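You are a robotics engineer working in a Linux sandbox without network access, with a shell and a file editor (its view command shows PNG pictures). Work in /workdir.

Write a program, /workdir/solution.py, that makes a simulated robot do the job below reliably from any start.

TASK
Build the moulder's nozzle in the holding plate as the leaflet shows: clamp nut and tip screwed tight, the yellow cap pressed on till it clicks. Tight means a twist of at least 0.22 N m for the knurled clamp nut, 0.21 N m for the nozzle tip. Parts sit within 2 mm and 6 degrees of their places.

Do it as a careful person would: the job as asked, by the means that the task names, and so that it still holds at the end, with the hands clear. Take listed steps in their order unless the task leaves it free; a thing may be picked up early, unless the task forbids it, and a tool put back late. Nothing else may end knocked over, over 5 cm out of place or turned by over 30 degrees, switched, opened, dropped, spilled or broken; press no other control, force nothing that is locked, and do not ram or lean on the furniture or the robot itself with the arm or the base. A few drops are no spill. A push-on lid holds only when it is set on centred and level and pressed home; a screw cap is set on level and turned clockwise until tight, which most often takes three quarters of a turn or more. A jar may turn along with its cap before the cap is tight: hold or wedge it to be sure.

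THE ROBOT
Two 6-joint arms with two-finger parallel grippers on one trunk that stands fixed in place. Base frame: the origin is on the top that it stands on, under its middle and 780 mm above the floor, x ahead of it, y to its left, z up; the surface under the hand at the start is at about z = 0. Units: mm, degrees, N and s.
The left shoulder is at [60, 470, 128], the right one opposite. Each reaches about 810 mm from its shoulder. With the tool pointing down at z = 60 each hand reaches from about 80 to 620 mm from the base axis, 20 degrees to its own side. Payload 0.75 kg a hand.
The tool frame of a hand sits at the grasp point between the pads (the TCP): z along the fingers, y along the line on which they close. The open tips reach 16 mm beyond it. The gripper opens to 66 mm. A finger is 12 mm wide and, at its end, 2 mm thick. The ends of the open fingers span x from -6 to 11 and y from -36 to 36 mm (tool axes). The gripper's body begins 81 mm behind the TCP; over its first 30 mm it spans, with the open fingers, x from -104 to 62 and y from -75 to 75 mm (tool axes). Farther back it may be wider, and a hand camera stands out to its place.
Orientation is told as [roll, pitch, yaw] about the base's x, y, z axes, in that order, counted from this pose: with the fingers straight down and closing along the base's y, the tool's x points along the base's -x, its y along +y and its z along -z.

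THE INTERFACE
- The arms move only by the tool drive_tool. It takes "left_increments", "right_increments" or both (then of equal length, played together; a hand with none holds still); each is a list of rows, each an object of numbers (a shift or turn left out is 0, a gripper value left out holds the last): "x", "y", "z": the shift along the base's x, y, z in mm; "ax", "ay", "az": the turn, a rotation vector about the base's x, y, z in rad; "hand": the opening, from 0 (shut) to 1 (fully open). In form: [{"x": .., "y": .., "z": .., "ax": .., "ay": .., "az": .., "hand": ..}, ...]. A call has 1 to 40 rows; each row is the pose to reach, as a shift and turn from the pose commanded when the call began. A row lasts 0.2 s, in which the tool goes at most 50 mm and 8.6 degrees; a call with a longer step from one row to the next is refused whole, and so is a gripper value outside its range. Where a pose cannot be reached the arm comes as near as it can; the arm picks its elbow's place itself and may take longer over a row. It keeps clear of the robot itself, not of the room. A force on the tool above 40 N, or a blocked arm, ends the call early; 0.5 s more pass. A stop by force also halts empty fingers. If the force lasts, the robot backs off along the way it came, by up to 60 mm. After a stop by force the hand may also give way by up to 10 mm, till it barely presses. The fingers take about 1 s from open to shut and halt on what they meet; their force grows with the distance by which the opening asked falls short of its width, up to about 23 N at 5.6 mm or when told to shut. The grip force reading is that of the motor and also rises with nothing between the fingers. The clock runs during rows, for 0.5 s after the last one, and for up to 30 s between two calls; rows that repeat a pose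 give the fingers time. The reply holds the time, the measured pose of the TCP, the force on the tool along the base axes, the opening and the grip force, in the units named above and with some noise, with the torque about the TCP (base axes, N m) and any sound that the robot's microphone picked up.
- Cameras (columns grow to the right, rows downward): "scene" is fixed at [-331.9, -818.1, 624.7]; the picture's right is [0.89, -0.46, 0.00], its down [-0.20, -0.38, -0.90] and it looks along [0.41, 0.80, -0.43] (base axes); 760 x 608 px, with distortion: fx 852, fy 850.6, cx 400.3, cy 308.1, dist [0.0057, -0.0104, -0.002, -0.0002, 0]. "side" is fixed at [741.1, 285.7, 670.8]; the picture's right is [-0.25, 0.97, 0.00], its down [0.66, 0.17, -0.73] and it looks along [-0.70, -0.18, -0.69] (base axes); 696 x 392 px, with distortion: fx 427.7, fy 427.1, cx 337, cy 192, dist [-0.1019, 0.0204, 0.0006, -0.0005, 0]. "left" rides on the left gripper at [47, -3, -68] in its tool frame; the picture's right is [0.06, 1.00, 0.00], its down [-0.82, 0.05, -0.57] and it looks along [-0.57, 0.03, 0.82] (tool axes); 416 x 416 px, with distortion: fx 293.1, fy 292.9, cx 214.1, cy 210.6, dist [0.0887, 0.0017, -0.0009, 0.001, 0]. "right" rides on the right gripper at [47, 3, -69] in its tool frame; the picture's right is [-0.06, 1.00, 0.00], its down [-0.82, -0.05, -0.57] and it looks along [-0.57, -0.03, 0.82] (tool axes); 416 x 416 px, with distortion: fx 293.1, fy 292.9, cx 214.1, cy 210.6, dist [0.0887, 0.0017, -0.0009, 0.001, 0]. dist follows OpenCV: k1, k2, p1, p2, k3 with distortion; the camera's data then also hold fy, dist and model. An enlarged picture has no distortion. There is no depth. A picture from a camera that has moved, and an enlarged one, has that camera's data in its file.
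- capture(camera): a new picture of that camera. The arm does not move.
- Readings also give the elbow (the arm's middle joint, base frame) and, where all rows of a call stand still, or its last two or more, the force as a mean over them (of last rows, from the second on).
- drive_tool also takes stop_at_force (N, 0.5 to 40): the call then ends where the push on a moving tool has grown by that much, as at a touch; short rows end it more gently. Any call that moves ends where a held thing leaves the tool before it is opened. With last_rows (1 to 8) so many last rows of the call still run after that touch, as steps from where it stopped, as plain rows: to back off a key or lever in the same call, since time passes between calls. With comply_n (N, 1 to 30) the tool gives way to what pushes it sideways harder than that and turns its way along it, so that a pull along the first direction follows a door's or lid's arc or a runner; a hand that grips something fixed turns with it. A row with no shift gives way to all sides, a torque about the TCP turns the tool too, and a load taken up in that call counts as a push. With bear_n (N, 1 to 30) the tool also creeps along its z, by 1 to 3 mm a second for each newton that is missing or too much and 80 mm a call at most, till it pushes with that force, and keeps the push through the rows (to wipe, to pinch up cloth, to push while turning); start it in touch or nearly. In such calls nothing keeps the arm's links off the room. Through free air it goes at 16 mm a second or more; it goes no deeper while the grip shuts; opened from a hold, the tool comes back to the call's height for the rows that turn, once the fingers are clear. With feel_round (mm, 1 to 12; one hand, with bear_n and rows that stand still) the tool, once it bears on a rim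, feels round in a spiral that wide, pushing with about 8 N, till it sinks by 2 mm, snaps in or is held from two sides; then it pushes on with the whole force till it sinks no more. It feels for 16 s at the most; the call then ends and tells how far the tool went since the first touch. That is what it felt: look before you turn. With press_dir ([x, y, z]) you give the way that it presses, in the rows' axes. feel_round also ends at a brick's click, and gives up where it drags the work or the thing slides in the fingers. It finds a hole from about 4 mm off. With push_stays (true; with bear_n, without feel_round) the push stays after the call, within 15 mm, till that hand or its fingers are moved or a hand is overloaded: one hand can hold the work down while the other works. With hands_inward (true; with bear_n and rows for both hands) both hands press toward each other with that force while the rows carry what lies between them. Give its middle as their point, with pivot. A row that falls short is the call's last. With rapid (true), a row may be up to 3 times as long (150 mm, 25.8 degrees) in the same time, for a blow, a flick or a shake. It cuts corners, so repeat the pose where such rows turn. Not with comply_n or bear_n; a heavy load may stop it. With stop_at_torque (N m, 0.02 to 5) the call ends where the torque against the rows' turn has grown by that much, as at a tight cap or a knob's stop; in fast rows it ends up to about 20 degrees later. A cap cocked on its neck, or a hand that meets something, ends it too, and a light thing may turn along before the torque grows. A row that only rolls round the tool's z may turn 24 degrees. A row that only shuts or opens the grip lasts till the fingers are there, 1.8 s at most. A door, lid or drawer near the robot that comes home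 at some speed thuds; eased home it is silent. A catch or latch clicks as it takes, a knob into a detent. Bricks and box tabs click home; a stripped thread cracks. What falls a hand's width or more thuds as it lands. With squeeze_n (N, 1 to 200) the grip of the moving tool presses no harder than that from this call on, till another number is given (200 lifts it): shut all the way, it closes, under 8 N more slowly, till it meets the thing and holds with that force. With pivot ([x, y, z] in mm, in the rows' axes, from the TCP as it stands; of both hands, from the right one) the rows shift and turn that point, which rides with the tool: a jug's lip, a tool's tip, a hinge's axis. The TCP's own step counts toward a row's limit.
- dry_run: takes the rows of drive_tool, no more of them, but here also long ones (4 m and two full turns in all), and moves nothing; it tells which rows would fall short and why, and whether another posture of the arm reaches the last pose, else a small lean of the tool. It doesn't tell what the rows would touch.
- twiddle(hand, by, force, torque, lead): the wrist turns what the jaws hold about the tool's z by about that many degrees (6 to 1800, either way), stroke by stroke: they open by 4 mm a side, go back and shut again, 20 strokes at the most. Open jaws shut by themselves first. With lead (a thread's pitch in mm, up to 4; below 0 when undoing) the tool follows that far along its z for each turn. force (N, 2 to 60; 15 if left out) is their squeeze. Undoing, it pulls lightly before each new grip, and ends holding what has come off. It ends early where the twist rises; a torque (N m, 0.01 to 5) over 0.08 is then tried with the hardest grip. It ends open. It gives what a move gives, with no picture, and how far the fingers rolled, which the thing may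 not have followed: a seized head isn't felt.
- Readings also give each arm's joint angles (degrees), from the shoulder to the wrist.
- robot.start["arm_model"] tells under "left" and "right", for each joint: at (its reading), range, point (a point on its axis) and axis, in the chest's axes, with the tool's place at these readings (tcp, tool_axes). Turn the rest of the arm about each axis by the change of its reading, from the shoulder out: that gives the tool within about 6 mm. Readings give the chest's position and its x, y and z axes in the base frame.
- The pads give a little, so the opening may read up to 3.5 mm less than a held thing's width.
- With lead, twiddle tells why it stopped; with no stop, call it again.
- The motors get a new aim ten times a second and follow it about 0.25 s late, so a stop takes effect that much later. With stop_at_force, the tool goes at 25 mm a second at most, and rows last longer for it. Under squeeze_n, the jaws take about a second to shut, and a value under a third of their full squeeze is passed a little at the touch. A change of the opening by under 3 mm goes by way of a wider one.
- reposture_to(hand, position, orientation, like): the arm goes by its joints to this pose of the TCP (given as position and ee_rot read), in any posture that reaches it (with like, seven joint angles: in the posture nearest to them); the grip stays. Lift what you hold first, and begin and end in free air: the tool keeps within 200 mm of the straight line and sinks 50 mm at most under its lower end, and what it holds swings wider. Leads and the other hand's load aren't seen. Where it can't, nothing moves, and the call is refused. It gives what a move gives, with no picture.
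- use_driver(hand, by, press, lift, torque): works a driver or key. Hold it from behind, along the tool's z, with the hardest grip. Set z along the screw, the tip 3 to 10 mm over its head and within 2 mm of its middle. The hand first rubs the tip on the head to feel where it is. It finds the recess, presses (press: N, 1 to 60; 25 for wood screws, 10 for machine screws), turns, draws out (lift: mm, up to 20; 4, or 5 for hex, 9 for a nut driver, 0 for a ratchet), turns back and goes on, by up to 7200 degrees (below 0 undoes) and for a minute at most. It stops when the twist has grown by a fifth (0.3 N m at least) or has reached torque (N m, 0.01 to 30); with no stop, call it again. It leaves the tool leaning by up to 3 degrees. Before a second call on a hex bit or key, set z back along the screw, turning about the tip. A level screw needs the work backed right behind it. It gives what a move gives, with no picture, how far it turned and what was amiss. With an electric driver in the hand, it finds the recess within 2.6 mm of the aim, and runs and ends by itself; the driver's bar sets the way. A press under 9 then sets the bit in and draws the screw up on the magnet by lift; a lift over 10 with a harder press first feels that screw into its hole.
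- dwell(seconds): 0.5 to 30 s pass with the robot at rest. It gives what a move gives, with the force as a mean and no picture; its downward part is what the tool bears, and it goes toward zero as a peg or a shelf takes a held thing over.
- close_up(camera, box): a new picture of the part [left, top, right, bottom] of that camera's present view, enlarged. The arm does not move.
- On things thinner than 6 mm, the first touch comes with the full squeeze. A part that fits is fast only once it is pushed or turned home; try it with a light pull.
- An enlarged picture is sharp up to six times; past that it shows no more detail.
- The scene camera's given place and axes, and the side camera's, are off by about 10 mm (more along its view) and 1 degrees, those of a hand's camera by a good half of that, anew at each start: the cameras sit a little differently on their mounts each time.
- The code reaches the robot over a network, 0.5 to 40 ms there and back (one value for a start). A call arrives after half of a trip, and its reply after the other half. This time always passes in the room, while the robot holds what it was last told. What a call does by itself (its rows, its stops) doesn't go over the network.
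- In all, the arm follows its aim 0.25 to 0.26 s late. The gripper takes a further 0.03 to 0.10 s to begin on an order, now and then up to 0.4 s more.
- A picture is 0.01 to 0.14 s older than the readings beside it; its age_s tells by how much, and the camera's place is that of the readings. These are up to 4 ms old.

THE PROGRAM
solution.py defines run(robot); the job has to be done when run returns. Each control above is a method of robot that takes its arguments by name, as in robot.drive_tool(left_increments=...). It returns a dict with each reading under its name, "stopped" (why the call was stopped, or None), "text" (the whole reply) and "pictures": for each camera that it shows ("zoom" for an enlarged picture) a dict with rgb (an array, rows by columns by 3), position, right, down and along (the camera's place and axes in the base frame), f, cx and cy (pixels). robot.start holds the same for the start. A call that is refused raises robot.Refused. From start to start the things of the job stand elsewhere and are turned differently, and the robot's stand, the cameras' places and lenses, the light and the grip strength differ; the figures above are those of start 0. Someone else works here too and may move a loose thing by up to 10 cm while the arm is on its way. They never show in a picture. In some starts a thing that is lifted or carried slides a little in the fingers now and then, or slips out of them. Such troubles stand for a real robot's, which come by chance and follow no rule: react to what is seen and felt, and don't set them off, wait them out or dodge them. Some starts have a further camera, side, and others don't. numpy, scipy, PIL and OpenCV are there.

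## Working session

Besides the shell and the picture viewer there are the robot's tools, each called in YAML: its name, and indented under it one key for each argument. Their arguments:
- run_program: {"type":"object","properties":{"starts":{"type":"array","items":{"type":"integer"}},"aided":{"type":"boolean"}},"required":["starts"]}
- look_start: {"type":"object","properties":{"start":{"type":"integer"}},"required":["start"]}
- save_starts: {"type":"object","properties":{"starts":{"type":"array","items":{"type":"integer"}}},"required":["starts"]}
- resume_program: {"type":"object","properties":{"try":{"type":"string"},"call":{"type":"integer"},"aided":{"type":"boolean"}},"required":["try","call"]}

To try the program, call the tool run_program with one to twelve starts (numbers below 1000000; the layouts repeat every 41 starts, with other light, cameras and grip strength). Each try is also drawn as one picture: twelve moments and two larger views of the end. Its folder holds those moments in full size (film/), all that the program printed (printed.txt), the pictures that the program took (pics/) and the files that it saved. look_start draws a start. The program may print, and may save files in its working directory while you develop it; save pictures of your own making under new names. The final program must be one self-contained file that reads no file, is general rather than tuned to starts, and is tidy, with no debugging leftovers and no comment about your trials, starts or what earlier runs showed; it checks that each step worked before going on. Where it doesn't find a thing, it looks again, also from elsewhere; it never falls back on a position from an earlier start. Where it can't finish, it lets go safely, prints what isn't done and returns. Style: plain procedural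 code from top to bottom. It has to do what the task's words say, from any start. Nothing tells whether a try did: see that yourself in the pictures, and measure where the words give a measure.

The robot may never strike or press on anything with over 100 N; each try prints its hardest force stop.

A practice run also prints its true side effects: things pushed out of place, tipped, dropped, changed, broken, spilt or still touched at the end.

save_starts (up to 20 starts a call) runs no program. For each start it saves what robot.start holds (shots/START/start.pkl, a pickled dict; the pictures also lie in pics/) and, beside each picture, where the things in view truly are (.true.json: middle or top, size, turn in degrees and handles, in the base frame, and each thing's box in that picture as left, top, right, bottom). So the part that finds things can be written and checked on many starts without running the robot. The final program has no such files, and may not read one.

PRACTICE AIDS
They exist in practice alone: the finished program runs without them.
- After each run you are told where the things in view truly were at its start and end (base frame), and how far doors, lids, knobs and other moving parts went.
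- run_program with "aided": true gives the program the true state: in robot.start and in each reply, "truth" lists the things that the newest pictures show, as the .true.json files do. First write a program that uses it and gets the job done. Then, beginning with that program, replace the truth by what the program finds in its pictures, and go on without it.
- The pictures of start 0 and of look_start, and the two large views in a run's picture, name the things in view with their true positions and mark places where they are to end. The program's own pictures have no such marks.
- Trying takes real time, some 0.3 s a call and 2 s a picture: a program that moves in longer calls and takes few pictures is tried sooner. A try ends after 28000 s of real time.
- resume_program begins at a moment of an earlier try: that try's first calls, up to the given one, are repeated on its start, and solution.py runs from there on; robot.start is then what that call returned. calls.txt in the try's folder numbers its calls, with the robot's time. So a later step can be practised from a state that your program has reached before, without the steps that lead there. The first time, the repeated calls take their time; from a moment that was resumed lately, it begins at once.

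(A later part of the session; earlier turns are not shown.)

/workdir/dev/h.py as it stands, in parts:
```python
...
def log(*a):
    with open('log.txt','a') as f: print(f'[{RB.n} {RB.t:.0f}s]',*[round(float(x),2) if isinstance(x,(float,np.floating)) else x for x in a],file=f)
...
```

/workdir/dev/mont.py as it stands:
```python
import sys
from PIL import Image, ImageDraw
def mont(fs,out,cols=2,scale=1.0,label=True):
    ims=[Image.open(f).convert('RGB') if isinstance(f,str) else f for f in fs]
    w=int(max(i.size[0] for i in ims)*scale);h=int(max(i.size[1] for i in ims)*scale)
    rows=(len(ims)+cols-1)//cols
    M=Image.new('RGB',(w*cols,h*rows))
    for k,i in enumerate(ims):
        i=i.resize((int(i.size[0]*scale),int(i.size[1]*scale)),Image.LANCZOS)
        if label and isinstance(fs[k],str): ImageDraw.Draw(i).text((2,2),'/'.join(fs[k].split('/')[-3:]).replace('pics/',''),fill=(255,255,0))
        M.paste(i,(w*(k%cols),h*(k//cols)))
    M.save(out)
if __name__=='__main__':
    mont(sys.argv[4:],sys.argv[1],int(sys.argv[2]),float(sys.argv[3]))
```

run_program:
  starts: [1,0,2,3]
  aided: true

```text
start 1: the program ran to its end; ended at 1580 s after 863 calls; force stops 0; side effects: none; picture: runs/020_start1/film.png
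truly, at the start (base frame, mm): holding plate middle [261.0, 5.0, 16.0], turned -93.0 degrees; nozzle body middle [350.0, -130.0, 72.0], turned -90.0 degrees; melt filter middle [175.0, 45.0, 8.0], turned 126.0 degrees; mixing element middle [189.0, -125.0, 17.0], turned -90.0 degrees; mixing element middle [259.0, -229.0, 17.0], turned -90.0 degrees; mixing element middle [364.0, -24.0, 9.0], turned 71.0 degrees; mixing element middle [135.0, 120.0, 9.0], turned -79.0 degrees; insulating ring middle [216.0, 169.0, 13.0], turned 164.0 degrees; heater band middle [216.0, 243.0, 18.0], turned 0.0 degrees; heater band middle [288.0, 243.0, 18.0], turned 0.0 degrees; sensor ring middle [301.0, 126.0, 13.0], turned -174.0 degrees; heater band middle [350.0, 262.0, 18.0], turned 113.0 degrees; copper sealing ring middle [295.0, -119.0, 12.0], turned 58.0 degrees; knurled clamp nut middle [360.0, 145.0, 14.0], turned -90.0 degrees; nozzle tip middle [70.0, -214.0, 18.0], turned 24.0 degrees; tip cap middle [175.0, -48.0, 8.0], turned 83.0 degrees
truly, at the end (base frame, mm): holding plate middle [261.0, 5.0, 16.0], turned -93.0 degrees; nozzle body middle [261.0, 5.0, 84.0], turned 146.0 degrees; melt filter middle [261.0, 5.0, 68.0], turned -127.0 degrees; mixing element middle [261.0, 5.0, 120.0], turned -140.0 degrees; mixing element middle [261.0, 5.0, 137.0], turned -97.0 degrees; mixing element middle [261.0, 5.0, 102.0], turned 13.0 degrees; mixing element middle [260.0, 5.0, 85.0], turned 173.0 degrees; insulating ring middle [261.0, 5.0, 43.0], turned 149.0 degrees; heater band middle [266.0, 3.0, 106.0], turned -99.0 degrees; heater band middle [266.0, 5.0, 77.0], turned -92.0 degrees; sensor ring middle [267.0, 5.0, 91.0], turned -92.0 degrees; heater band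 middle [266.0, 5.0, 57.0], turned -92.0 degrees; copper sealing ring middle [261.0, 5.0, 134.0], turned 47.0 degrees; knurled clamp nut middle [261.0, 5.0, 122.0], turned 4.0 degrees; nozzle tip middle [391.0, 30.0, 16.0], turned -142.0 degrees; tip cap middle [175.0, -48.0, 8.0], turned 83.0 degrees
FAILED Stuck("the nozzle tip doesn't screw tight")

start 0: the program ran to its end; ended at 742 s after 295 calls; force stops 0; side effects: none; picture: runs/020_start0/film.png
truly, at the start (base frame, mm): holding plate middle [274.0, 104.0, 16.0], turned -91.0 degrees; nozzle body middle [87.0, -123.0, 15.0], turned 94.0 degrees; melt filter middle [359.0, 38.0, 8.0], turned -89.0 degrees; mixing element middle [107.0, -80.0, 9.0], turned 68.0 degrees; mixing element middle [309.0, -47.0, 17.0], turned -1.0 degrees; mixing element middle [228.0, -10.0, 17.0], turned -16.0 degrees; mixing element middle [126.0, 88.0, 9.0], turned -11.0 degrees; insulating ring middle [220.0, 245.0, 13.0], turned -90.0 degrees; heater band middle [220.0, 398.0, 15.0], turned -149.0 degrees; heater band middle [306.0, 312.0, 18.0], turned 3.0 degrees; sensor ring middle [290.0, 239.0, 13.0], turned 180.0 degrees; heater band middle [360.0, 343.0, 18.0], turned 0.0 degrees; copper sealing ring middle [168.0, 145.0, 4.0], turned 142.0 degrees; knurled clamp nut middle [360.0, 245.0, 14.0], turned -90.0 degrees; nozzle tip middle [52.0, 109.0, 18.0], turned -101.0 degrees; tip cap middle [253.0, -132.0, 16.0], turned -16.0 degrees
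truly, at the end (base frame, mm): holding plate middle [274.0, 104.0, 16.0], turned -91.0 degrees; nozzle body middle [275.0, 86.0, 88.0], turned -91.0 degrees; melt filter middle [359.0, 38.0, 8.0], turned -89.0 degrees; mixing element middle [97.0, 1.0, 9.0], turned 67.0 degrees; mixing element middle [309.0, -47.0, 17.0], turned -1.0 degrees; mixing element middle [228.0, -10.0, 17.0], turned -16.0 degrees; mixing element middle [126.0, 88.0, 9.0], turned -11.0 degrees; insulating ring middle [220.0, 245.0, 13.0], turned -90.0 degrees; heater band middle [220.0, 398.0, 15.0], turned -149.0 degrees; heater band middle [306.0, 312.0, 18.0], turned 3.0 degrees; sensor ring middle [290.0, 239.0, 13.0], turned 180.0 degrees; heater band middle [360.0, 343.0, 18.0], turned 0.0 degrees; copper sealing ring middle [168.0, 145.0, 4.0], turned 142.0 degrees; knurled clamp nut middle [360.0, 245.0, 14.0], turned -90.0 degrees; nozzle tip middle [52.0, 109.0, 18.0], turned -101.0 degrees; tip cap middle [253.0, -132.0, 16.0], turned -16.0 degrees
nozzle body: no hand can get at it
nozzle body: it isn't where it was seen
nozzle body: it isn't where it was seen
FAILED Stuck("the nozzle body can't be found")

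start 2: the program ran to its end; ended at 1611 s after 821 calls; force stops 0; side effects: none; picture: runs/020_start2/film.png
truly, at the start (base frame, mm): holding plate middle [249.0, 1.0, 16.0], turned -28.0 degrees; nozzle body middle [280.0, -153.0, 72.0], turned -108.0 degrees; melt filter middle [121.0, 142.0, 8.0], turned 40.0 degrees; mixing element middle [298.0, -221.0, 17.0], turned -107.0 degrees; mixing element middle [357.0, -136.0, 17.0], turned -117.0 degrees; mixing element middle [152.0, -251.0, 8.0], turned 93.0 degrees; mixing element middle [386.0, -198.0, 17.0], turned -55.0 degrees; insulating ring middle [220.0, 145.0, 13.0], turned -90.0 degrees; heater band middle [229.0, 350.0, 10.0], turned 174.0 degrees; heater band middle [288.0, 243.0, 18.0], turned 0.0 degrees; sensor ring middle [290.0, 139.0, 13.0], turned 180.0 degrees; heater band middle [218.0, 230.0, 18.0], turned 154.0 degrees; copper sealing ring middle [74.0, 109.0, 4.0], turned 47.0 degrees; knurled clamp nut middle [360.0, 145.0, 14.0], turned -90.0 degrees; nozzle tip middle [80.0, -112.0, 18.0], turned 103.0 degrees; tip cap middle [366.0, -60.0, 8.0], turned 42.0 degrees
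truly, at the end (base frame, mm): holding plate middle [249.0, 1.0, 16.0], turned -28.0 degrees; nozzle body middle [249.0, 1.0, 84.0], turned -148.0 degrees; melt filter middle [250.0, 1.0, 68.0], turned 55.0 degrees; mixing element middle [249.0, 1.0, 85.0], turned -99.0 degrees; mixing element middle [249.0, 1.0, 120.0], turned 168.0 degrees; mixing element middle [249.0, 1.0, 137.0], turned 94.0 degrees; mixing element middle [249.0, 1.0, 102.0], turned -44.0 degrees; insulating ring middle [250.0, 1.0, 42.0], turned -94.0 degrees; heater band middle [251.0, 5.0, 77.0], turned -24.0 degrees; heater band middle [251.0, 5.0, 106.0], turned -22.0 degrees; sensor ring middle [252.0, 6.0, 91.0], turned -23.0 degrees; heater band middle [251.0, 5.0, 57.0], turned -24.0 degrees; copper sealing ring middle [249.0, 2.0, 134.0], turned 87.0 degrees; knurled clamp nut middle [249.0, 1.0, 122.0], turned -17.0 degrees; nozzle tip middle [250.0, -5.0, 160.0], turned 96.0 degrees; tip cap middle [366.0, -60.0, 8.0], turned 42.0 degrees
melt filter: it doesn't go on
nozzle tip: no hand can get at it
nozzle tip: no hand can get at it
nozzle tip: no hand can get at it
nozzle tip: no hand can get at it
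nozzle tip: no hand can get at it
nozzle tip: no hand can get at it
nozzle tip: no hand can get at it
nozzle tip: no hand can get at it
nozzle tip: no hand can get at it
nozzle tip: no hand can get at it
nozzle tip: no hand can get at it
nozzle tip: no hand can get at it
nozzle tip: no hand can get at it
FAILED Stuck("the nozzle tip can't be put in its place")

start 3: the program ran to its end; ended at 1286 s after 701 calls; force stops 0; side effects: nozzle cap is still touched; picture: runs/020_start3/film.png
truly, at the start (base frame, mm): holding plate middle [302.0, 14.0, 16.0], turned -180.0 degrees; nozzle body middle [176.0, -218.0, 72.0], turned -71.0 degrees; melt filter middle [81.0, 212.0, 8.0], turned -91.0 degrees; mixing element middle [98.0, 158.0, 9.0], turned -62.0 degrees; mixing element middle [31.0, -101.0, 9.0], turned 136.0 degrees; mixing element middle [219.0, -171.0, 17.0], turned 73.0 degrees; mixing element middle [235.0, -108.0, 17.0], turned 2.0 degrees; insulating ring middle [223.0, 172.0, 13.0], turned 125.0 degrees; heater band middle [216.0, 243.0, 18.0], turned 0.0 degrees; heater band middle [230.0, 345.0, 10.0], turned -142.0 degrees; sensor ring middle [290.0, 139.0, 13.0], turned 180.0 degrees; heater band middle [323.0, 251.0, 18.0], turned -119.0 degrees; copper sealing ring middle [302.0, -188.0, 12.0], turned -4.0 degrees; knurled clamp nut middle [360.0, 145.0, 14.0], turned -90.0 degrees; nozzle tip middle [347.0, -104.0, 26.0], turned 18.0 degrees; tip cap middle [254.0, -270.0, 16.0], turned -80.0 degrees
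truly, at the end (base frame, mm): holding plate middle [302.0, 14.0, 16.0], turned -180.0 degrees; nozzle body middle [302.0, 14.0, 84.0], turned 179.0 degrees; melt filter middle [302.0, 14.0, 68.0], turned -68.0 degrees; mixing element middle [302.0, 14.0, 137.0], turned -59.0 degrees; mixing element middle [302.0, 14.0, 120.0], turned 137.0 degrees; mixing element middle [302.0, 14.0, 102.0], turned -152.0 degrees; mixing element middle [302.0, 14.0, 85.0], turned -7.0 degrees; insulating ring middle [302.0, 14.0, 43.0], turned 18.0 degrees; heater band middle [302.0, 9.0, 106.0], turned -179.0 degrees; heater band middle [301.0, 9.0, 57.0], turned 178.0 degrees; sensor ring middle [302.0, 8.0, 92.0], turned 179.0 degrees; heater band middle [302.0, 9.0, 77.0], turned -175.0 degrees; copper sealing ring middle [302.0, 14.0, 134.0], turned -74.0 degrees; knurled clamp nut middle [302.0, 14.0, 124.0], turned -138.0 degrees; nozzle tip middle [302.0, 14.0, 156.0], turned -88.0 degrees; tip cap middle [302.0, 14.0, 172.0], turned 33.0 degrees
FAILED Stuck("the cap doesn't click")
```

```bash
cd /workdir; cut -c1-150 runs/020_start3/log.txt | sed 's/  */ /g' | grep -v CHECKP
```

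```text
[39 49s] 
 nozzle body 0.29 [ 181. -216. 72.] 0 
 mixing element 0.29 [ 98. 158. 8.] 3 
 mixing element 0.14 [181. 231. 7.] 81 16
[40 80s] WANT nozzle body [ 180.79 -215.84 8. ] 0.0 0.29
[40 80s] grip right lean 9.0 -0.16 room 9.0 0.5 0.01
[43 84s] pick 0.64 [-0.4 0.65 -0.26]
[45 89s] grip miss [1.08 0.12 0.35]
[48 91s] load 0.69 k0 [ 1.49 -0.42 -0.19] [-0.06 0.61 -0.88] 26.3
[50 96s] load 0.69 k0 [-0.12 0.23 0.09] [0.11 0.01 1.27] 26.3
[51 96s] nozzle 0.79 [-0.44 0.18 -0.95]
[54 101s] settled True [-0.83 0.17 5.97] 0.04
[55 103s] down 12.0 [ 0.47 -0.36 -10.53] 0.1
[56 105s] depth 11.6 0.0
[62 115s] nozzle 0.64 [-1.2 0.36 -0.98]
[62 115s] seat 0.45 [ 1.31 -0.81 0.09] [-0.34 -0.8 0.64]
[63 116s] WANT melt filter [ 79.58 212.03 0. ] 0.0 0.43
[63 116s] grip left lean 0.0 0.0 room 9.0 0.31 0.24
[67 127s] pick 0.63 [ 1.34 -1.39 -1.76]
[68 129s] grip miss [0.51 0.9 0.5 ]
[71 132s] load 0.64 k0 [-0.06 0.73 0.91] [-0.1 1.23 -2.67] 14.5
[73 135s] load 0.63 k0 [ 0.23 -0.2 0.04] [ 2.09 2.75 10.32] 14.5
[74 135s] nozzle 0.50 [ 2.04 -0.74 -0.31]
[78 142s] settled True [ 0.29 -0.13 2.91] 0.24
[79 144s] down 8.02 [ 0.55 -1.35 -7.28] 0.15
[80 145s] depth 7.29 0.0
[85 153s] nozzle 0.77 [-1.16 -0.73 -1.32]
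[85 153s] seat 0.54 [0.19 0.79 1.09] [-0.19 0.34 0. ]
[86 154s] WANT mixing element [ 238.46 -104.96 8. ] 0.0 0.38
[86 154s] grip right lean 9.0 -0.16 room 9.0 0.65 0.22
[90 163s] pick 0.75 [-0.23 -0.09 -0.8 ]
[93 169s] grip miss [0.33 0.65 0.57]
[96 172s] load 0.83 k0 [-0.23 -0.23 0.39] [ 0.55 -0.56 1.66] 14.5
[98 175s] load 0.84 k0 [ 0.02 -0.03 -0.03] [ 0.18 -0.02 0.12] 14.5
[99 175s] nozzle 0.49 [-0.11 1.24 -0.04]
[104 183s] settled True [-0.19 0.07 5.03] 0.17
[105 184s] down 8.59 [-0.08 0.45 -6.39] 0.61
[106 186s] depth 6.31 0.0
[111 196s] nozzle 0.77 [-0.24 -0.45 -0.74]
[111 196s] seat 0.38 [-0.44 -0.42 -1.44] [ 0.19 -0.4 -0. ]
[112 197s] WANT mixing element [ 223.18 -167.67 8. ] 0.0 0.37
[112 197s] grip right lean 9.0 -0.16 room 9.0 0.57 0.2
[115 202s] pick 0.69 [ 0.04 -0.49 -0.68]
[118 207s] grip miss [-0.31 -0.19 -0.52]
[121 210s] load 0.70 k0 [-0.82 0. 0.66] [-1.12 -0.73 -3.63] 14.7
[123 215s] load 0.80 k0 [ 0.26 -0.03 -0.56] [ 0.12 -0.2 0.23] 14.7
[124 215s] nozzle 0.48 [ 0.17 0.45 -0.23]
[129 223s] settled True [-0.45 0.08 4.89] 0.13
[130 225s] down 8.59 [ 0.02 -0.67 -7.55] 0.5
[131 227s] depth 7.59 0.0
[136 237s] nozzle 0.74 [-0.59 -0.03 -0.93]
[136 237s] seat 0.41 [-0.63 -0.27 -1.02] [-0.26 -0.23 -0. ]
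[137 238s] WANT mixing element [ 34.67 -101.26 0. ] 0.0 0.3
[137 238s] grip right lean 9.0 -0.16 room 9.0 0.72 0.23
[140 246s] pick 0.75 [ 0.41 0.18 -1.75]
[142 250s] grip miss [ 0.07 0.94 -0.67]
[145 252s] load 0.80 k0 [-0. -0.3 0.46] [ 0.79 -0.65 1.09] 14.4
[147 256s] load 0.77 k0 [ 0.04 -0.03 0.1 ] [0.03 0.36 0.46] 14.4
[148 256s] nozzle 0.46 [ 0.72 -0.25 -0.22]
[152 262s] settled True [ 0.14 -0.3 2.84] 0.2
[153 264s] down 8.59 [-0.44 -0.18 -5.38] 0.55
[154 266s] depth 7.72 0.0
[159 275s] nozzle 0.78 [-0.62 -0.5 -0.67]
[159 275s] seat 0.51 [0.26 0.05 0.11] [-0.13 -0.2 -0. ]
[160 276s] WANT mixing element [ 97.61 158.4 0. ] 0.0 0.29
[160 276s] grip left lean 0.0 0.0 room 9.0 0.32 0.3
[164 286s] pick 0.76 [ 1.62 -1.33 -1.84]
[167 291s] grip miss [-0.59 -0.07 1.07]
[170 294s] load 0.78 k0 [0.2 0.71 0.44] [-0.66 -0.35 3.49] 14.4
[172 297s] load 0.70 k0 [ 0.15 -0.07 -0.28] [0.08 0.28 4.49] 14.4
[173 297s] nozzle 0.49 [ 1.46 -0.2 -0.06]
[176 302s] settled True [ 0.8 -0.04 3.6 ] 0.21
[177 304s] down 8.59 [-0.79 0.52 -3.69] 0.58
[178 306s] depth 7.69 0.0
[183 313s] nozzle 0.71 [-0.38 0.03 -1.8 ]
[183 313s] seat 0.51 [-0.08 -0.1 -0.9 ] [-0.27 0.15 -0. ]
[184 314s] WANT insulating ring [223.05 174.42 8. ] 0.0 0.39
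[184 314s] grip left lean 0.0 0.0 room 9.0 0.22 0.2
[187 319s] pick 0.84 [-0.11 0.79 -0.44]
[188 321s] grip miss [-0.49 0.83 0.82]
[191 324s] load 0.83 k0 [-0.6 0.6 -0.25] [ 0.01 -0.68 -0.15] 39.2
[193 329s] load 0.79 k0 [ 0.21 -0.02 -0.14] [0.11 0.72 0.42] 39.1
[194 329s] nozzle 0.59 [0.21 0.51 0.34]
[199 337s] settled True [-0.13 0.89 4.3 ] 0.2
[200 342s] down 92.14 [ 0.48 -0.01 -90.12] 0.43
[200 342s] depth 90.12 0.0
[206 357s] nozzle 0.69 [-1.75 0.91 -0.45]
[206 357s] seat 0.59 [ 0.66 -0.36 0.65] [-0.13 -0.2 0. ]
[207 358s] WANT heater band [223.92 351.04 0. ] 0.0 0.39
[207 358s] grip left lean 0.0 0.0 room 6.8 0.66 0.2
[211 369s] pick 0.76 [ 0.97 0.91 -0.07]
[213 373s] grip miss [ 0.36 -0.95 -0.31]
[216 376s] load 0.80 k0 [ 0.34 0.54 -0.43] [-0.32 -0.5 -0.1 ] 38.8
[218 380s] load 0.81 k0 [ 0.22 -0.03 -0.2 ] [ 0.26 0.18 -0.35] 38.8
[219 380s] nozzle 0.48 [ 1.87 -1.02 0.02]
[221 384s] settled True [ 0.03 -0.36 2.94] 0.24
[222 388s] down 101.0 [ -0.44 0.42 -95.44] 0.94
[222 388s] depth 95.44 0.0
[227 403s] nozzle 0.64 [-1.89 1.02 0.75]
[227 403s] seat 0.51 [-0.2 -0.37 -0.17] [-0.56 -0.22 0.13]
[228 404s] WANT heater band [317.43 256.69 8. ] 0.0 0.35
[228 404s] grip left lean 0.0 0.0 room 6.0 0.64 0.38
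[232 416s] pick 0.78 [-0.38 0.95 0.41]
[234 420s] grip miss [-0.74 -0.34 -0.59]
[237 423s] load 0.74 k0 [ 0.15 0.59 -0.31] [-0.39 0.02 0.35] 38.9
[239 427s] load 0.78 k0 [-0.03 0.02 0.01] [-0.05 0.06 0.54] 38.9
[240 427s] nozzle 0.48 [ 1.81 -1.68 0.15]
[246 437s] settled True [-0.86 -0.34 5.11] 0.26
[247 441s] down 81.0 [ -0.13 0.38 -81.74] 0.48
[247 441s] depth 81.74 0.0
[252 455s] nozzle 0.50 [-1.84 1.7 0.37]
[252 455s] seat 0.52 [-0.03 0.16 0.04] [-0.16 -0.25 -0.35]
[253 456s] WANT sensor ring [290.32 148.86 8. ] 0.0 0.3
[253 456s] grip left lean 0.0 0.0 room 9.0 0.25 0.17
[258 469s] pick 0.75 [-0.2 0.53 -0.06]
[263 478s] grip miss [0.46 1.61 0.76]
[266 481s] load 0.76 k0 [-2.06 0.6 0.08] [ 0.27 -0.64 0.71] 35.1
[268 484s] load 0.79 k0 [ 0.08 -0.04 -0.07] [ 0.33 0.46 -8.46] 35.1
[269 484s] nozzle 0.51 [-0.27 0.56 0.07]
[275 494s] settled False [-0.43 -1.01 7.78] 0.45
[276 497s] down 61.0 [ 0.9 1.5 -59.35] 0.72
[276 497s] depth 59.35 0.0
[281 511s] nozzle 0.48 [ 1.24 -0.74 -0.56]
[281 511s] seat 0.48 [-0.57 0.72 -1.45] [-0.57 -0.26 -2.69]
[282 513s] WANT heater band [214.65 240.33 8. ] 0.0 0.33
[282 513s] grip left lean 0.0 0.0 room 9.0 0.33 0.32
[286 525s] pick 0.78 [-1.8 0.48 -0.57]
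[288 529s] grip miss [-0.97 0.39 0.78]
[291 532s] load 0.79 k0 [-0.47 0.46 -0.35] [ 0.26 -0.45 -2.6 ] 38.9
[293 539s] load 0.81 k0 [ 0.26 -0.05 -0.3 ] [0.31 0.2 2.83] 38.9
[294 539s] nozzle 0.62 [ 1.12 -1.88 -0.04]
[297 544s] settled True [-0.33 0.75 4.03] 0.19
[298 547s] down 52.0 [ -1.61 2.4 -49.36] 0.41
[298 547s] depth 49.36 0.0
[303 560s] nozzle 0.56 [-1.36 1.84 0.29]
[303 560s] seat 0.51 [-0.72 0.53 -0.09] [ 0.19 -1.21 0.08]
[304 561s] WANT knurled clamp nut [360.15 150.35 8. ] 0.0 0.33
[304 561s] grip left lean 0.0 0.0 room 9.0 0.28 0.16
[308 574s] pick 0.60 [-1.69 -2.26 1.66]
[311 580s] grip miss [0.38 0.15 0.13]
[314 583s] load 0.64 k0 [-0.24 0.49 -0.08] [-0.04 -0.12 -3.85] 44.8
[316 587s] load 0.63 k0 [ 0.11 0.04 -0.04] [-0.29 0.08 -0.67] 44.8
[317 587s] nozzle 0.61 [ 1.78 -1.42 0.05]
[322 595s] settled True [0.43 0.13 4.08] 0.18
[323 598s] down 26.0 [ -0.79 1.48 -25.29] 0.09
[324 600s] depth 25.43 0.0
[329 612s] nozzle 0.63 [-2.23 1.59 0.26]
[329 612s] seat 0.52 [ 1.05 -1. 1.61] [0.43 0.56 0. ]
[333 624s] nozzle 0.71 [ 0.12 -0.97 -1.39]
[336 629s] came down [-0.41 -0.14 -1.43]
[337 631s] stroke 43.8 [ 0.19 -0.03 -1.73]
[338 638s] rolled True 238.95 0.09 43.7
[345 650s] stroke 45.4 [ 0.44 1.26 -1.05]
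[346 653s] rolled False 59.24 -0.02 34.2
[380 684s] twists [0.0, 0.19, 0.27, 0.2, 0.15, 0.14, 0.15, 0.25, 0.41, 0.47, 0.41, 0.4, 0.23, 0.24, 0.19, 0.13, 0.08, 0.16, 0.37, 0.46, 0.41, 0.37, 0
[387 695s] stroke 44.3 [ 0.69 0. -0.95]
[388 699s] rolled False 118.19 0.02 32.7
[405 714s] twists [0.0, 0.27, 0.12, 0.09, 0.22, 0.2, 0.26, 0.26, -0.02, -0.06, 0.05, 0.21, 0.27, -0.02, 0.0, -0.02, 0.03]
[412 726s] stroke 45.4 [ 1. 2.49 -1.45]
[413 729s] rolled False 65.6 0.0 32.0
[425 740s] twists [0.0, 0.24, 0.35, 0.3, 0.02, 0.04, 0.09, 0.14, 0.23, 0.2, 0.44, 0.53]
[431 753s] nozzle 0.65 [0.03 0.95 0.22]
[431 753s] seat 0.49 [ 0.46 -0.24 5.06] [ 0.1 0.79 -0. ]
[433 758s] nozzle 0.58 [ 0.74 0.08 -0.27]
[433 758s] seat 0.36 [-0.07 0.85 2.87] [ 0.31 -0.46 -0. ]
[435 762s] nozzle 0.63 [-0.12 -0.02 0.12]
[435 762s] terminal 0.56 3 0.3
[435 762s] spin 0.57 1.4
[437 764s] nozzle 0.60 [-0.07 -0.39 0.34]
[437 764s] terminal 0.46 345 0.2
[437 764s] spin 0.52 -17.3
[441 774s] nozzle 0.52 [ 1.58 -1.68 -0.83]
[445 781s] came down [ 0.04 -0.79 -0.1 ]
[447 784s] pushed 17.28 -0.03 44.8 [-1.59 -2.95 -1.22]
[452 795s] nozzle 0.62 [-1.68 1.72 -0.05]
[452 795s] terminal 0.59 18 0.24
[452 795s] spin 0.52 17.6
[456 803s] nozzle 0.51 [ 1.06 -2.34 -0.98]
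[459 809s] came down [ 0.28 -0.65 -0.11]
[461 812s] pushed -17.61 0.0 44.6 [-0.7 -2.99 1.02]
[466 823s] nozzle 0.61 [-0.93 1.75 0.26]
[466 823s] terminal 0.74 357 0.25
[466 823s] spin 0.61 -0.4
[468 825s] nozzle 0.61 [-0.25 0.03 0.24]
[468 825s] terminal 0.39 354 0.18
[468 825s] spin 0.39 -5.5
[472 834s] nozzle 0.53 [ 2.21 -1.09 -1.28]
[477 843s] came down [-0.99 -0.76 1.58]
[479 845s] pushed 5.52 0.01 44.7 [ 0.18 -1.44 -3.04]
[484 856s] nozzle 0.65 [-1.95 2.12 -0.15]
[484 856s] terminal 0.59 27 0.26
[484 856s] spin 0.62 22.7
[488 865s] nozzle 0.51 [ 0.94 -2.67 -0.72]
[492 872s] came down [ 0.34 -0.48 0.58]
[494 874s] pushed -22.7 0.02 44.6 [ 0.83 -1.02 4.37]
[499 886s] nozzle 0.61 [-0.96 2.18 -0.02]
[499 886s] terminal 0.69 3 0.25
[499 886s] spin 0.62 6.8
[504 896s] nozzle 0.55 [ 0.79 -2.62 -1.17]
[507 902s] came down [-0.58 -0.16 1.88]
[509 904s] pushed -6.81 0.03 44.8 [ 0.3 -2.92 0.25]
[514 916s] nozzle 0.57 [-0.17 3.29 0.45]
[514 916s] terminal 0.77 3 0.31
[514 916s] spin 0.63 2.9
[516 918s] nozzle 0.64 [-0.51 -0.53 0.03]
[516 918s] terminal 0.38 3 0.19
[516 918s] spin 0.46 2.5
[518 920s] nozzle 0.44 [-0.02 -0.47 0.34]
[518 920s] terminal 0.65 9 0.25
[518 920s] spin 0.66 6.2
[522 930s] nozzle 0.51 [ 0.77 -1.76 -0.94]
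[526 938s] came down [-0.1 -0.88 1.66]
[528 940s] pushed -6.17 0.02 45.1 [ 1.29 -1.69 1.96]
[533 952s] nozzle 0.66 [-0.89 2.19 -0.03]
[533 952s] terminal 0.62 351 0.24
[533 952s] spin 0.58 -7.7
[537 961s] nozzle 0.51 [ 1.48 -1.88 -0.81]
[542 969s] came down [-1.36 1.04 -5.61]
[544 972s] pushed 7.68 -0.03 45.1 [ 0.3 -0.07 -2.52]
[549 982s] nozzle 0.57 [-1.37 1.7 0.08]
[549 982s] terminal 0.6 0 0.27
[549 982s] spin 0.67 -1.0
[551 984s] nozzle 0.57 [-0.01 0.15 0.26]
[551 984s] terminal 0.4 357 0.19
[551 984s] spin 0.50 -0.3
[553 987s] nozzle 0.40 [-0.35 0.37 0.16]
[553 987s] terminal 0.69 3 0.25
[553 987s] spin 0.68 3.8
[555 989s] nozzle 0.12 [3.65 1.42 0.02]
[555 989s] terminal 0.64 357 0.25
[555 989s] spin 0.63 -3.5
[556 990s] WANT copper sealing ring [ 306.84 -183.87 8. ] 0.0 0.46
[556 990s] grip right lean 9.0 -0.16 room 9.0 0.5 0.15
[559 994s] pick 0.65 [-0.21 0.17 -0.89]
[563 1001s] grip miss [ 0.13 -0.75 -0.01]
[566 1004s] load 0.65 k0 [ 0.24 -0.17 -0.58] [-0.09 0.83 -2.12] 28.6
[568 1007s] load 0.74 k0 [ 0.07 0.01 -0.01] [-0.29 0.13 -0.51] 28.6
[569 1007s] nozzle 0.57 [ 0.18 -0.75 0.56]
[575 1017s] settled True [0.33 0.13 5.56] 0.17
[576 1019s] down 17.41 [ 0.02 -0.11 -15.62] 0.51
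[577 1021s] depth 15.58 0.0
[582 1029s] nozzle 0.70 [-0.42 0.64 0.14]
[582 1029s] seat 0.57 [-0.65 0.42 1.63] [ 0.04 -0.38 -0. ]
[583 1030s] WANT nozzle tip [350.4 -99.14 8. ] 0.0 0.38
[583 1030s] grip right lean 9.0 -0.16 room 9.0 0.51 0.16
[586 1034s] pick 0.52 [-2.41 0.05 0.39]
[588 1039s] grip miss [ 0.06 1.36 -0.81]
[591 1042s] load 0.63 k0 [ 0.14 -0.27 -0.42] [0.14 0.88 1.08] 31.6
[593 1046s] load 0.59 k0 [ 0.08 0.04 -0.36] [ 0.03 -0.52 -0.45] 31.6
[594 1046s] nozzle 0.68 [ 0.47 -0.34 -0.24]
[598 1053s] settled True [-0.67 -0.35 1.81] 0.24
[599 1054s] down 4.0 [ 0.22 -0.08 -2.9 ] 0.07
[600 1056s] depth 2.89 0.0
[605 1065s] nozzle 0.28 [-0.11 -0.09 -0. ]
[605 1065s] seat 0.55 [-0.17 0.05 0.43] [-0.45 -0.45 39.72]
[609 1076s] nozzle 0.50 [ 0.51 -0.82 -0.91]
[610 1078s] came down [0.58 0.16 0.14]
[611 1080s] stroke 32.3 [0.48 0.34 0.28]
[612 1086s] rolled True 238.7 0.05 32.3
[615 1092s] stroke 32.0 [ 0.1 -0.16 0.6 ]
[616 1099s] rolled True 238.92 0.07 32.2
[619 1105s] stroke 32.0 [-0.11 0.33 0.77]
[620 1112s] rolled True 239.01 0.08 32.0
[623 1118s] stroke 31.7 [0.2 0.32 0.14]
[624 1125s] rolled True 238.84 0.06 32.0
[629 1134s] stroke 31.8 [-0.38 0.21 0.31]
[630 1144s] rolled True 238.92 0.1 32.1
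[635 1152s] stroke 32.4 [ 0.24 -0.87 0.77]
[636 1160s] rolled True 238.37 0.14 32.1
[642 1171s] stroke 32.1 [ 0.14 0.18 -3.93]
[643 1172s] rolled False 6.73 -0.06 32.1
[647 1176s] twists [0.0, 0.29, 0.42, 0.43]
[653 1190s] nozzle 0.30 [0.44 1.09 0.09]
[653 1190s] seat 0.52 [-1.05 -0.29 1.01] [ 0.4 0.2 29.72]
[654 1191s] WANT tip cap [ 260.13 -266.73 8. ] 0.0 0.54
[654 1191s] grip right lean 18.0 -0.31 room 9.0 1.24 0.02
[657 1200s] pick 0.61 [-2.72 -0.25 0.05]
[660 1206s] grip miss [ 0.09 0.3 -0.84]
[663 1209s] load 0.65 k0 [-0.08 -0.03 -0.13] [-1.5 -2.9 -2.47] 17.0
[665 1214s] load 0.68 k0 [-0.05 -0.06 0.51] [-1.28 2.03 -6.59] 17.0
[666 1214s] nozzle 0.52 [-0.25 -0.5 -0.08]
[667 1216s] settled True [-0.23 0.23 4.21] 0.14
[668 1217s] down 8.5 [-0.35 -0.23 -4.42] 0.62
[669 1219s] depth 8.83 0.0
[674 1231s] nozzle 0.59 [ 0.07 0.4 -0.27]
[674 1231s] seat 0.64 [-1.34 0. 0.23] [0.41 1. 0. ]
[681 1251s] pressed 12 [ 0.71 1.03 -5.25]
[686 1260s] pressed 18 [ 0.16 -0.01 -5.2 ]
[691 1269s] pressed 24 [ 2.35 -0.54 -5.24]
[700 1284s] pressed 30 [ 3.15 -1.8 -5.25]
[701 1286s] Traceback (most recent call last):
 File "solution.py", line 1663, in run
 build(job,STEPS[k])
 ~~~~~^^^^^^^^^^^^^^
 File "solution.py", line 1585, in build
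 press_cap(job)
 ~~~~~~~~~^^^^^
 File "solution.py", line 1555, in press_cap
 raise Stuck("the cap doesn't click")
<run_path>.Stuck: the cap doesn't click
```

```bash
cd /workdir && cat > dev/rp.sh <<'E'
#!/bin/bash
# rp.sh run start from to
awk -v a=$3 -v b=$4 '$1>=a && $1<=b' /workdir/runs/$1_start$2/replies.txt | sed "s/drive_tool //; s/_increments//; s/[',]//g; s/None//; s/press_dir: .0 0 -1.//; s/the commanded pose is now the measured one//" | cut -c1-${5:-260}
E
cat > dev/lg.sh <<'E'
#!/bin/bash
# lg.sh run start from to [pattern]
sed 's/  */ /g; s/\[ /[/g; s/ \]/]/g' /workdir/runs/$1_start$2/log.txt | awk -v a=$3 -v b=$4 '{if($1 ~ /^\[[0-9]+$/) n=substr($1,2)+0; if(n>=a && n<=b) print}' | grep -E "${5:-.}" | sed -E 's/([0-9]\.[0-9])[0-9]+([] ])/\1\2/3g' | cut -c1-${6:-150}
E
chmod +x dev/*.sh; dev/rp.sh 020 3 345 348;  dev/rp.sh 020 3 387 388; dev/rp.sh 020 3 668 671; dev/rp.sh 020 3 680 683; dev/rp.sh 020 3 700 701; grep -c heard runs/020_start*/replies.txt;  grep -o "^[0-9]* .*heard.*" runs/020_start*/replies.txt | sed 's/ drive.*heard/ heard/' | cut -c1-100
```

```text
345 650.3 {left: 1 squeeze_n: 9} ([299.0 8.1 137.4] [-1.7 0.6 86.9] [5.6 -13.4 0.2] [0.26 0.11 0.0] 45.4)  []
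346 652.6 {left: 31 stop_at_torque: 0.13} ([299.5 9.1 148.6] [-1.1 1.0 28.7] [3.1 -5.7 2.3] [0.18 0.14 -0.02] 34.2) stopped in row 10 (left hand): the held thing left the tool;  [stopped in row 10 (left hand): the held thing left the tool; the commanded pose i
347 653.4 {left: 1 squeeze_n: 200} ([300.0 8.6 148.5] [-1.3 0.9 28.7] [1.8 -4.4 0.0] [0.04 0.07 -0.03] 22.6)  []
348 654.4 {left: 2} ([300.8 8.3 148.4] [-1.7 1.0 27.2] [-1.8 2.6 -1.3] [-0.62 -0.33 0.19] 22.6)  []
387 695.2 {left: 1 squeeze_n: 9} ([299.2 6.8 137.3] [-2.0 -0.9 54.1] [7.8 -13.1 2.3] [0.3 0.14 0.02] 44.3)  []
388 699.1 {left: 31 stop_at_torque: 0.13} ([298.4 7.2 146.8] [0.1 1.3 -63.4] [2.6 -6.6 3.6] [0.19 0.14 0.02] 32.7) stopped in row 17 (left hand): the held thing left the tool;  [stopped in row 17 (left hand): the held thing left the tool; the commanded pose is
668 1217.4 {right: 6} ([308.1 6.5 186.1] [0.0 -15.4 49.3] [4.5 11.4 2.6] [-0.18 0.09 0.0] 17.0)  []
669 1219.2 {right: 6 bear_n: 3 } ([307.9 6.5 181.6] [0.1 -16.1 49.4] [5.3 11.0 6.4] [-0.15 0.16 -0.02] 17.0)  []
670 1221.3 {right: 1} ([308.2 7.5 181.9] [0.2 -16.4 49.5] [4.4 5.8 2.1] [-0.18 0.16 -0.04] 31.8)  []
671 1222.7 {right: 4} ([310.5 4.8 206.5] [0.0 -13.9 49.0] [-6.0 -11.6 -5.4] [0.2 -0.16 0.01] 31.8)  []
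680 1246.9 {left: 5} ([299.3 8.0 201.6] [1.6 -11.7 -64.1] [4.9 -10.0 3.0] [0.27 0.07 0.02] 0.0)  []
681 1250.6 {left: 16 bear_n: 12 } ([299.4 8.3 194.6] [1.6 -14.2 -64.1] [1.5 -3.1 14.9] [0.35 0.13 -0.02] 0.0)  []
682 1252.5 {left: 7} ([297.5 5.8 201.5] [1.6 -10.0 -63.9] [-5.4 10.5 -3.9] [-0.25 -0.05 0.01] 0.0)  []
683 1253.2 {left: 1} ([297.5 5.7 201.6] [1.6 -10.0 -63.9] [-4.4 10.3 -4.2] [-0.27 -0.05 -0.03] 0.0)  []
700 1283.6 {left: 16 bear_n: 30 } ([301.6 5.5 195.0] [1.8 -17.8 -64.2] [2.8 -4.3 32.8] [0.34 0.34 0.02] 0.0)  []
701 1285.6 {left: 7} ([298.8 9.1 193.3] [1.3 -9.0 -63.5] [-1.4 5.3 13.2] [-0.16 -0.09 0.03] 0.0)  []
runs/020_start0/replies.txt:0
runs/020_start1/replies.txt:1
runs/020_start2/replies.txt:0
runs/020_start3/replies.txt:0
runs/020_start1/replies.txt:758 1314.5 heard: thud']
```

```bash
cd /workdir && grep CHECKP runs/020_start{1,2}/log.txt | grep -E "tip|nut|filter" | cut -c10-70; dev/lg.sh 020 0 40 130 | head -40; echo; dev/lg.sh 020 1 715 760
```

```text
start1/log.txt:[63 121s] CHECKPOINT melt filter
start1/log.txt:[283 492s] CHECKPOINT knurled clamp nut
start1/log.txt:[701 1179s] CHECKPOINT nozzle tip
start2/log.txt:[61 113s] CHECKPOINT melt filter
start2/log.txt:[325 545s] CHECKPOINT knurled clamp nut
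start2/log.txt:[513 854s] CHECKPOINT nozzle tip
[40 82s] CHECKPOINT nozzle body
[44 91s] WANT nozzle body [146.98 -120.65 16.6] 91.6 0.48
[44 91s] grip right lean 45.0 -0.71 room 8.55 2.9 0.43
[47 97s] pick 0.67 [-0.92 -0.6 -0.5]
[49 101s] grip miss [0.72 -0.41 -0.4]
[52 104s] load 0.73 k0 [-0.48 0.2 0.7] [0.0 0. 0.2] 27.7
[55 114s] load 0.69 k0 [-0.21 0.2 0.1] [-0.6 -0.2 -0.3] 27.7
[56 114s] nozzle 0.72 [-1.94 -2.3 -0.1]
[59 119s] settled True [0.33 -0.82 4.7] 0.16
[60 121s] down 12.0 [0.27 -0.15 -10.8] 0.22
[61 123s] depth 11.84 0.0
[66 135s] nozzle 0.62 [2.65 1.4 -0.8]
[66 135s] seat 0.07 [0.75 -0.6 0.2] [-0.0 0.2 0.4]
[70 145s] nozzle 0.68 [-0.54 0.9 -0.8]
[70 145s] seat 0.14 [-0.05 -0.4 -2.2] [-0.1 1.0 3.2]
[124 287s] WANT nozzle body [392.63 -2.61 8.6] 81.8 0.38
[124 287s] SETBACK no hand can get at it

[716 1203s] settled True [0.13 -0.14 2.1] 0.09
[717 1204s] down 4.0 [0.89 -0.38 -0.0] 0.15
[718 1206s] depth 4.33 0.0
[723 1217s] nozzle 0.01 [0. -0. 0.]
[723 1217s] seat 0.40 [2.9 -1.37 -2.7] [-0.1 1.3 4.8]
[727 1228s] nozzle 0.00 [-0.09 -0.0 0.]
[727 1228s] seat 0.50 [1.39 -1.6 -0.3] [-0.2 0.1 -0.0]
[731 1238s] nozzle 0.51 [1.3 0.17 -0.2]
[732 1239s] came down [-0.43 0.45 -1.1]
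[733 1241s] stroke 31.9 [0.28 1.16 -0.8]
[734 1248s] rolled True 239.19 0.03 31.9
[739 1257s] stroke 32.8 [0.06 1.28 -2.3]
[740 1264s] rolled True 239.02 0.05 32.0
[747 1277s] stroke 32.0 [-0.04 -0.33 -1.5]
[748 1284s] rolled True 239.15 0.02 31.7
[751 1291s] stroke 32.1 [0.96 0.68 -0.4]
[752 1298s] rolled True 239.2 0.02 32.0
[756 1306s] stroke 32.3 [0.86 0.48 0.8]
[757 1313s] rolled True 239.05 0.06 32.1
[760 1321s] stroke 0.1 [0.66 1.19 1.4]
```

```bash
cd /workdir && dev/lg.sh 020 1 701 716; dev/rp.sh 020 1 757 759 200; echo; dev/lg.sh 020 2 513 560 | head -24; cd dev; f(){ ls ../runs/020_start$1/fits/0$2_* | tail -1; }; python3 mont.py a.png 4 0.8 $(f 0 066) $(f 0 070) $(f 1 723) $(f 1 727) $(ls ../runs/020_start1/fits/071[0-4]* | tail -2) $(ls ../runs/020_start2/fits/05[2-4]* | tail -6)
```

```text
[701 1179s] CHECKPOINT nozzle tip
[701 1179s] WANT nozzle tip [73.35 -215.07 0.] 0.0 0.28
[701 1179s] grip right lean 0.0 0.0 room 9.0 0.31 0.39
[705 1188s] pick 0.61 [0.03 2. 1.1]
[706 1190s] grip miss [-0.86 -0.59 1.1]
[709 1192s] load 0.60 k0 [-0.27 0.7 0.2] [0.3 0.4 0.3] 31.4
[711 1196s] load 0.59 k0 [0.12 0.0 -0.0] [-0.3 -0. -0.2] 31.4
[712 1196s] nozzle 0.58 [-1.81 -0.1 0.1]
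[716 1203s] settled True [0.13 -0.14 2.1] 0.09
757 1312.7 {left: 31 stop_at_torque: 0.13} ([265.0 10.5 172.7] [-3.2 0.0 176.8] [7.4 -14.6 5.9] [0.1 0.07 0.06] 32.1)  []
758 1314.5 {left: 1 squeeze_n: 200} ([265.2 10.3 172.2] [-3.2 0.1 176.8] [2.4 -7.9 2.7] [0.24 0.08 0.02] 47.8)  [heard: thud]
759 1317.8 {left: 14 rapid: True} ([261.4 9.5 167.6] [0.3 0.6 56.0] [5.6 -12.6 1.4] [0.18 0.12 0.02] 47.8)  []

[513 854s] CHECKPOINT nozzle tip
[513 854s] WANT nozzle tip [82.32 -112.36 0.] 0.0 0.34
[513 854s] grip right lean 0.0 0.0 room 9.0 0.31 0.02
[517 862s] pick 0.61 [0.44 0.0 -0.2]
[518 865s] grip miss [-0.99 -0.09 -1.1]
[521 867s] load 0.62 k0 [-0.23 -0.0 0.0] [0.2 0.0 0.5] 31.4
[523 871s] load 0.62 k0 [0.14 0.0 -0.4] [-0.1 -0.2 -0.9] 31.4
[524 871s] nozzle 0.47 [-1.76 -0.9 -0.1]
[526 874s] settled True [-0.18 -0.07 2.8] 0.1
[527 876s] down 4.0 [0.66 0.08 0.3] 0.54
[528 878s] depth -0.3 0.0
[533 888s] nozzle 0.07 [1.28 -2.2 0.1]
[533 888s] seat 0.12 [0.8 0.21 3.0] [0.0 0.1 3.6]
[535 893s] nozzle 0.31 [-1.48 3.4 0.0]
[535 893s] seat 0.04 [0.36 0.4 -1.8] [0.4 -0.3 40.9]
```

View /workdir/dev/a.png

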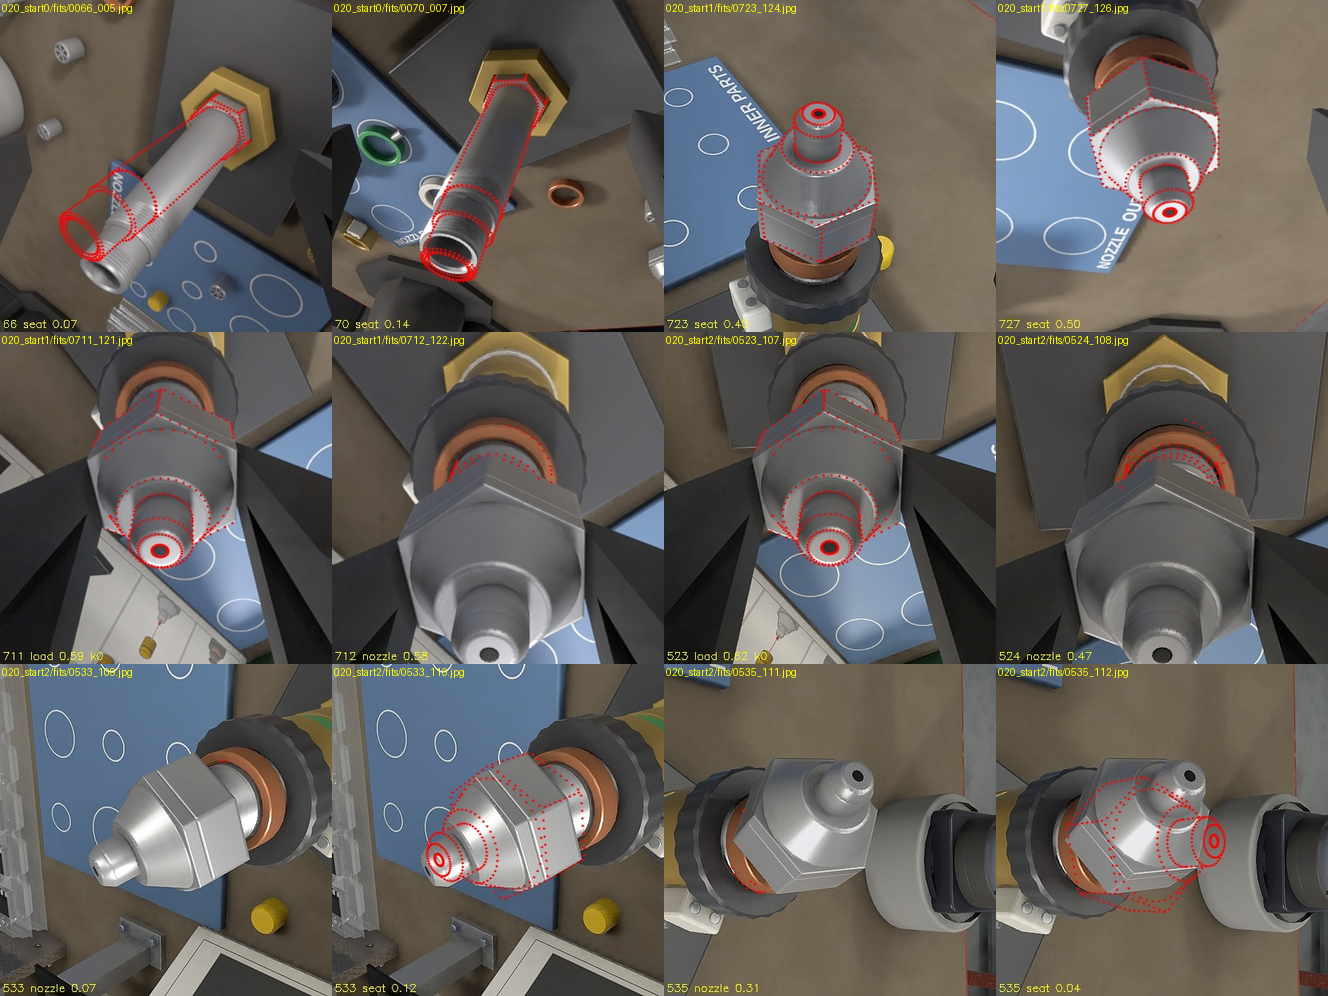

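```bash
cd /workdir && dev/lg.sh 020 2 536 700 WANT | head -3; dev/lg.sh 020 2 61 130 "settled|down|depth|SETB|nozzle|grip l|grip r" | head -22; for s in 1 2; do dev/lg.sh 020 $s 283 700 "rolled|pushed|spin" | sed 's/^\[[0-9]* [0-9]*s\] //; s/\[.*//' | tr '\n' ';' | cut -c1-1500; echo; done
```

```text
[666 1179s] WANT nozzle tip [394.04 -117.16 26.6] 80.7 0.14
[671 1195s] WANT nozzle tip [420.62 -101.25 24.4] 89.9 0.26
[685 1234s] WANT nozzle tip [414.98 -74.15 10.3] 92.4 0.12
[61 113s] grip left lean 0.0 0.0 room 9.0 0.07 0.19
[71 124s] nozzle 0.63 [-0.74 1.1 -0.1]
[74 130s] settled True [-0.31 0.18 2.7] 0.23
[75 131s] down 7.0 [1.15 -0.55 0.7] 0.98
[76 133s] depth -0.64 0.0
[79 134s] nozzle 0.60 [-0.05 -0.0 0.1]
[81 138s] settled True [0.49 0.5 2.07] 0.32
[82 139s] down 7.0 [-1.32 -0.22 -3.8] 0.29
[83 141s] depth 4.37 0.0
[86 142s] nozzle 0.61 [-0.02 0.0 0.0]
[87 144s] settled True [0.06 -0.69 5.5] 0.3
[88 146s] down 7.0 [-0.57 -0.25 -0.4] 0.63
[89 147s] depth 4.25 0.0
[90 149s] SETBACK it doesn't go on
[93 150s] nozzle 0.59 [0.12 -0.2 -0.2]
[99 160s] settled True [-0.22 -0.1 2.45] 0.08
[100 161s] down 7.0 [-1.24 0.07 -3.9] 0.23
[101 163s] depth 3.96 0.0
[104 164s] nozzle 0.60 [-0.08 -0.2 -0.1]
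[106 167s] settled True [-0.68 0.31 5.6] 0.09
[107 169s] down 7.0 [-1.36 0.56 -4.6] 0.29
[108 171s] depth 4.64 0.0
rolled True 238.91 0.06 43.7;rolled False 50.28 0.0 35.6;rolled False 172.67 -0.01 33.5;rolled True 239.21 0.01 33.3;rolled False 58.73 0.04 32.6;rolled False 136.09 -0.06 21.9;rolled True 238.93 0.06 43.9;rolled False 65.72 -0.05 34.8;rolled False 111.16 0.02 32.5;rolled False 181.8 -0.04 21.0;rolled False 231.17 0.03 0.3;rolled False 239.16 -0.02 0.1;rolled False 38.37 0.0 35.6;spin 0.59 0.8;spin 0.55 8.3;pushed -8.29 0.13 44.7 ;spin 0.62 -4.0;pushed 4.05 -0.02 44.7 ;spin 0.57 -1.8;spin 0.62 2.5;spin 0.57 1.9;spin 0.28 -3.8;pushed 3.83 -0.12 45.0 ;spin 0.56 2.4;spin 0.41 16.3;pushed -16.28 0.07 45.2 ;spin 0.52 -6.8;pushed 6.82 -0.03 45.0 ;spin 0.63 -5.2;pushed 5.16 -0.03 45.1 ;spin 0.62 -4.4;spin 0.59 2.9;spin 0.57 2.9;spin 0.54 2.0;

spin 0.68 -0.6;rolled True 238.9 0.07 43.8;rolled False 232.43 -0.02 23.3;rolled True 238.92 0.04 43.5;rolled False 122.39 0.03 34.1;rolled False 191.22 0.04 33.6;rolled False 151.16 0.02 33.8;rolled False 201.01 0.01 32.8;rolled False 189.68 -0.01 35.2;rolled False 75.93 -0.02 44.6;spin 0.65 2.3;spin 0.66 0.7;spin 0.43 0.5;spin 0.55 1.3;
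```

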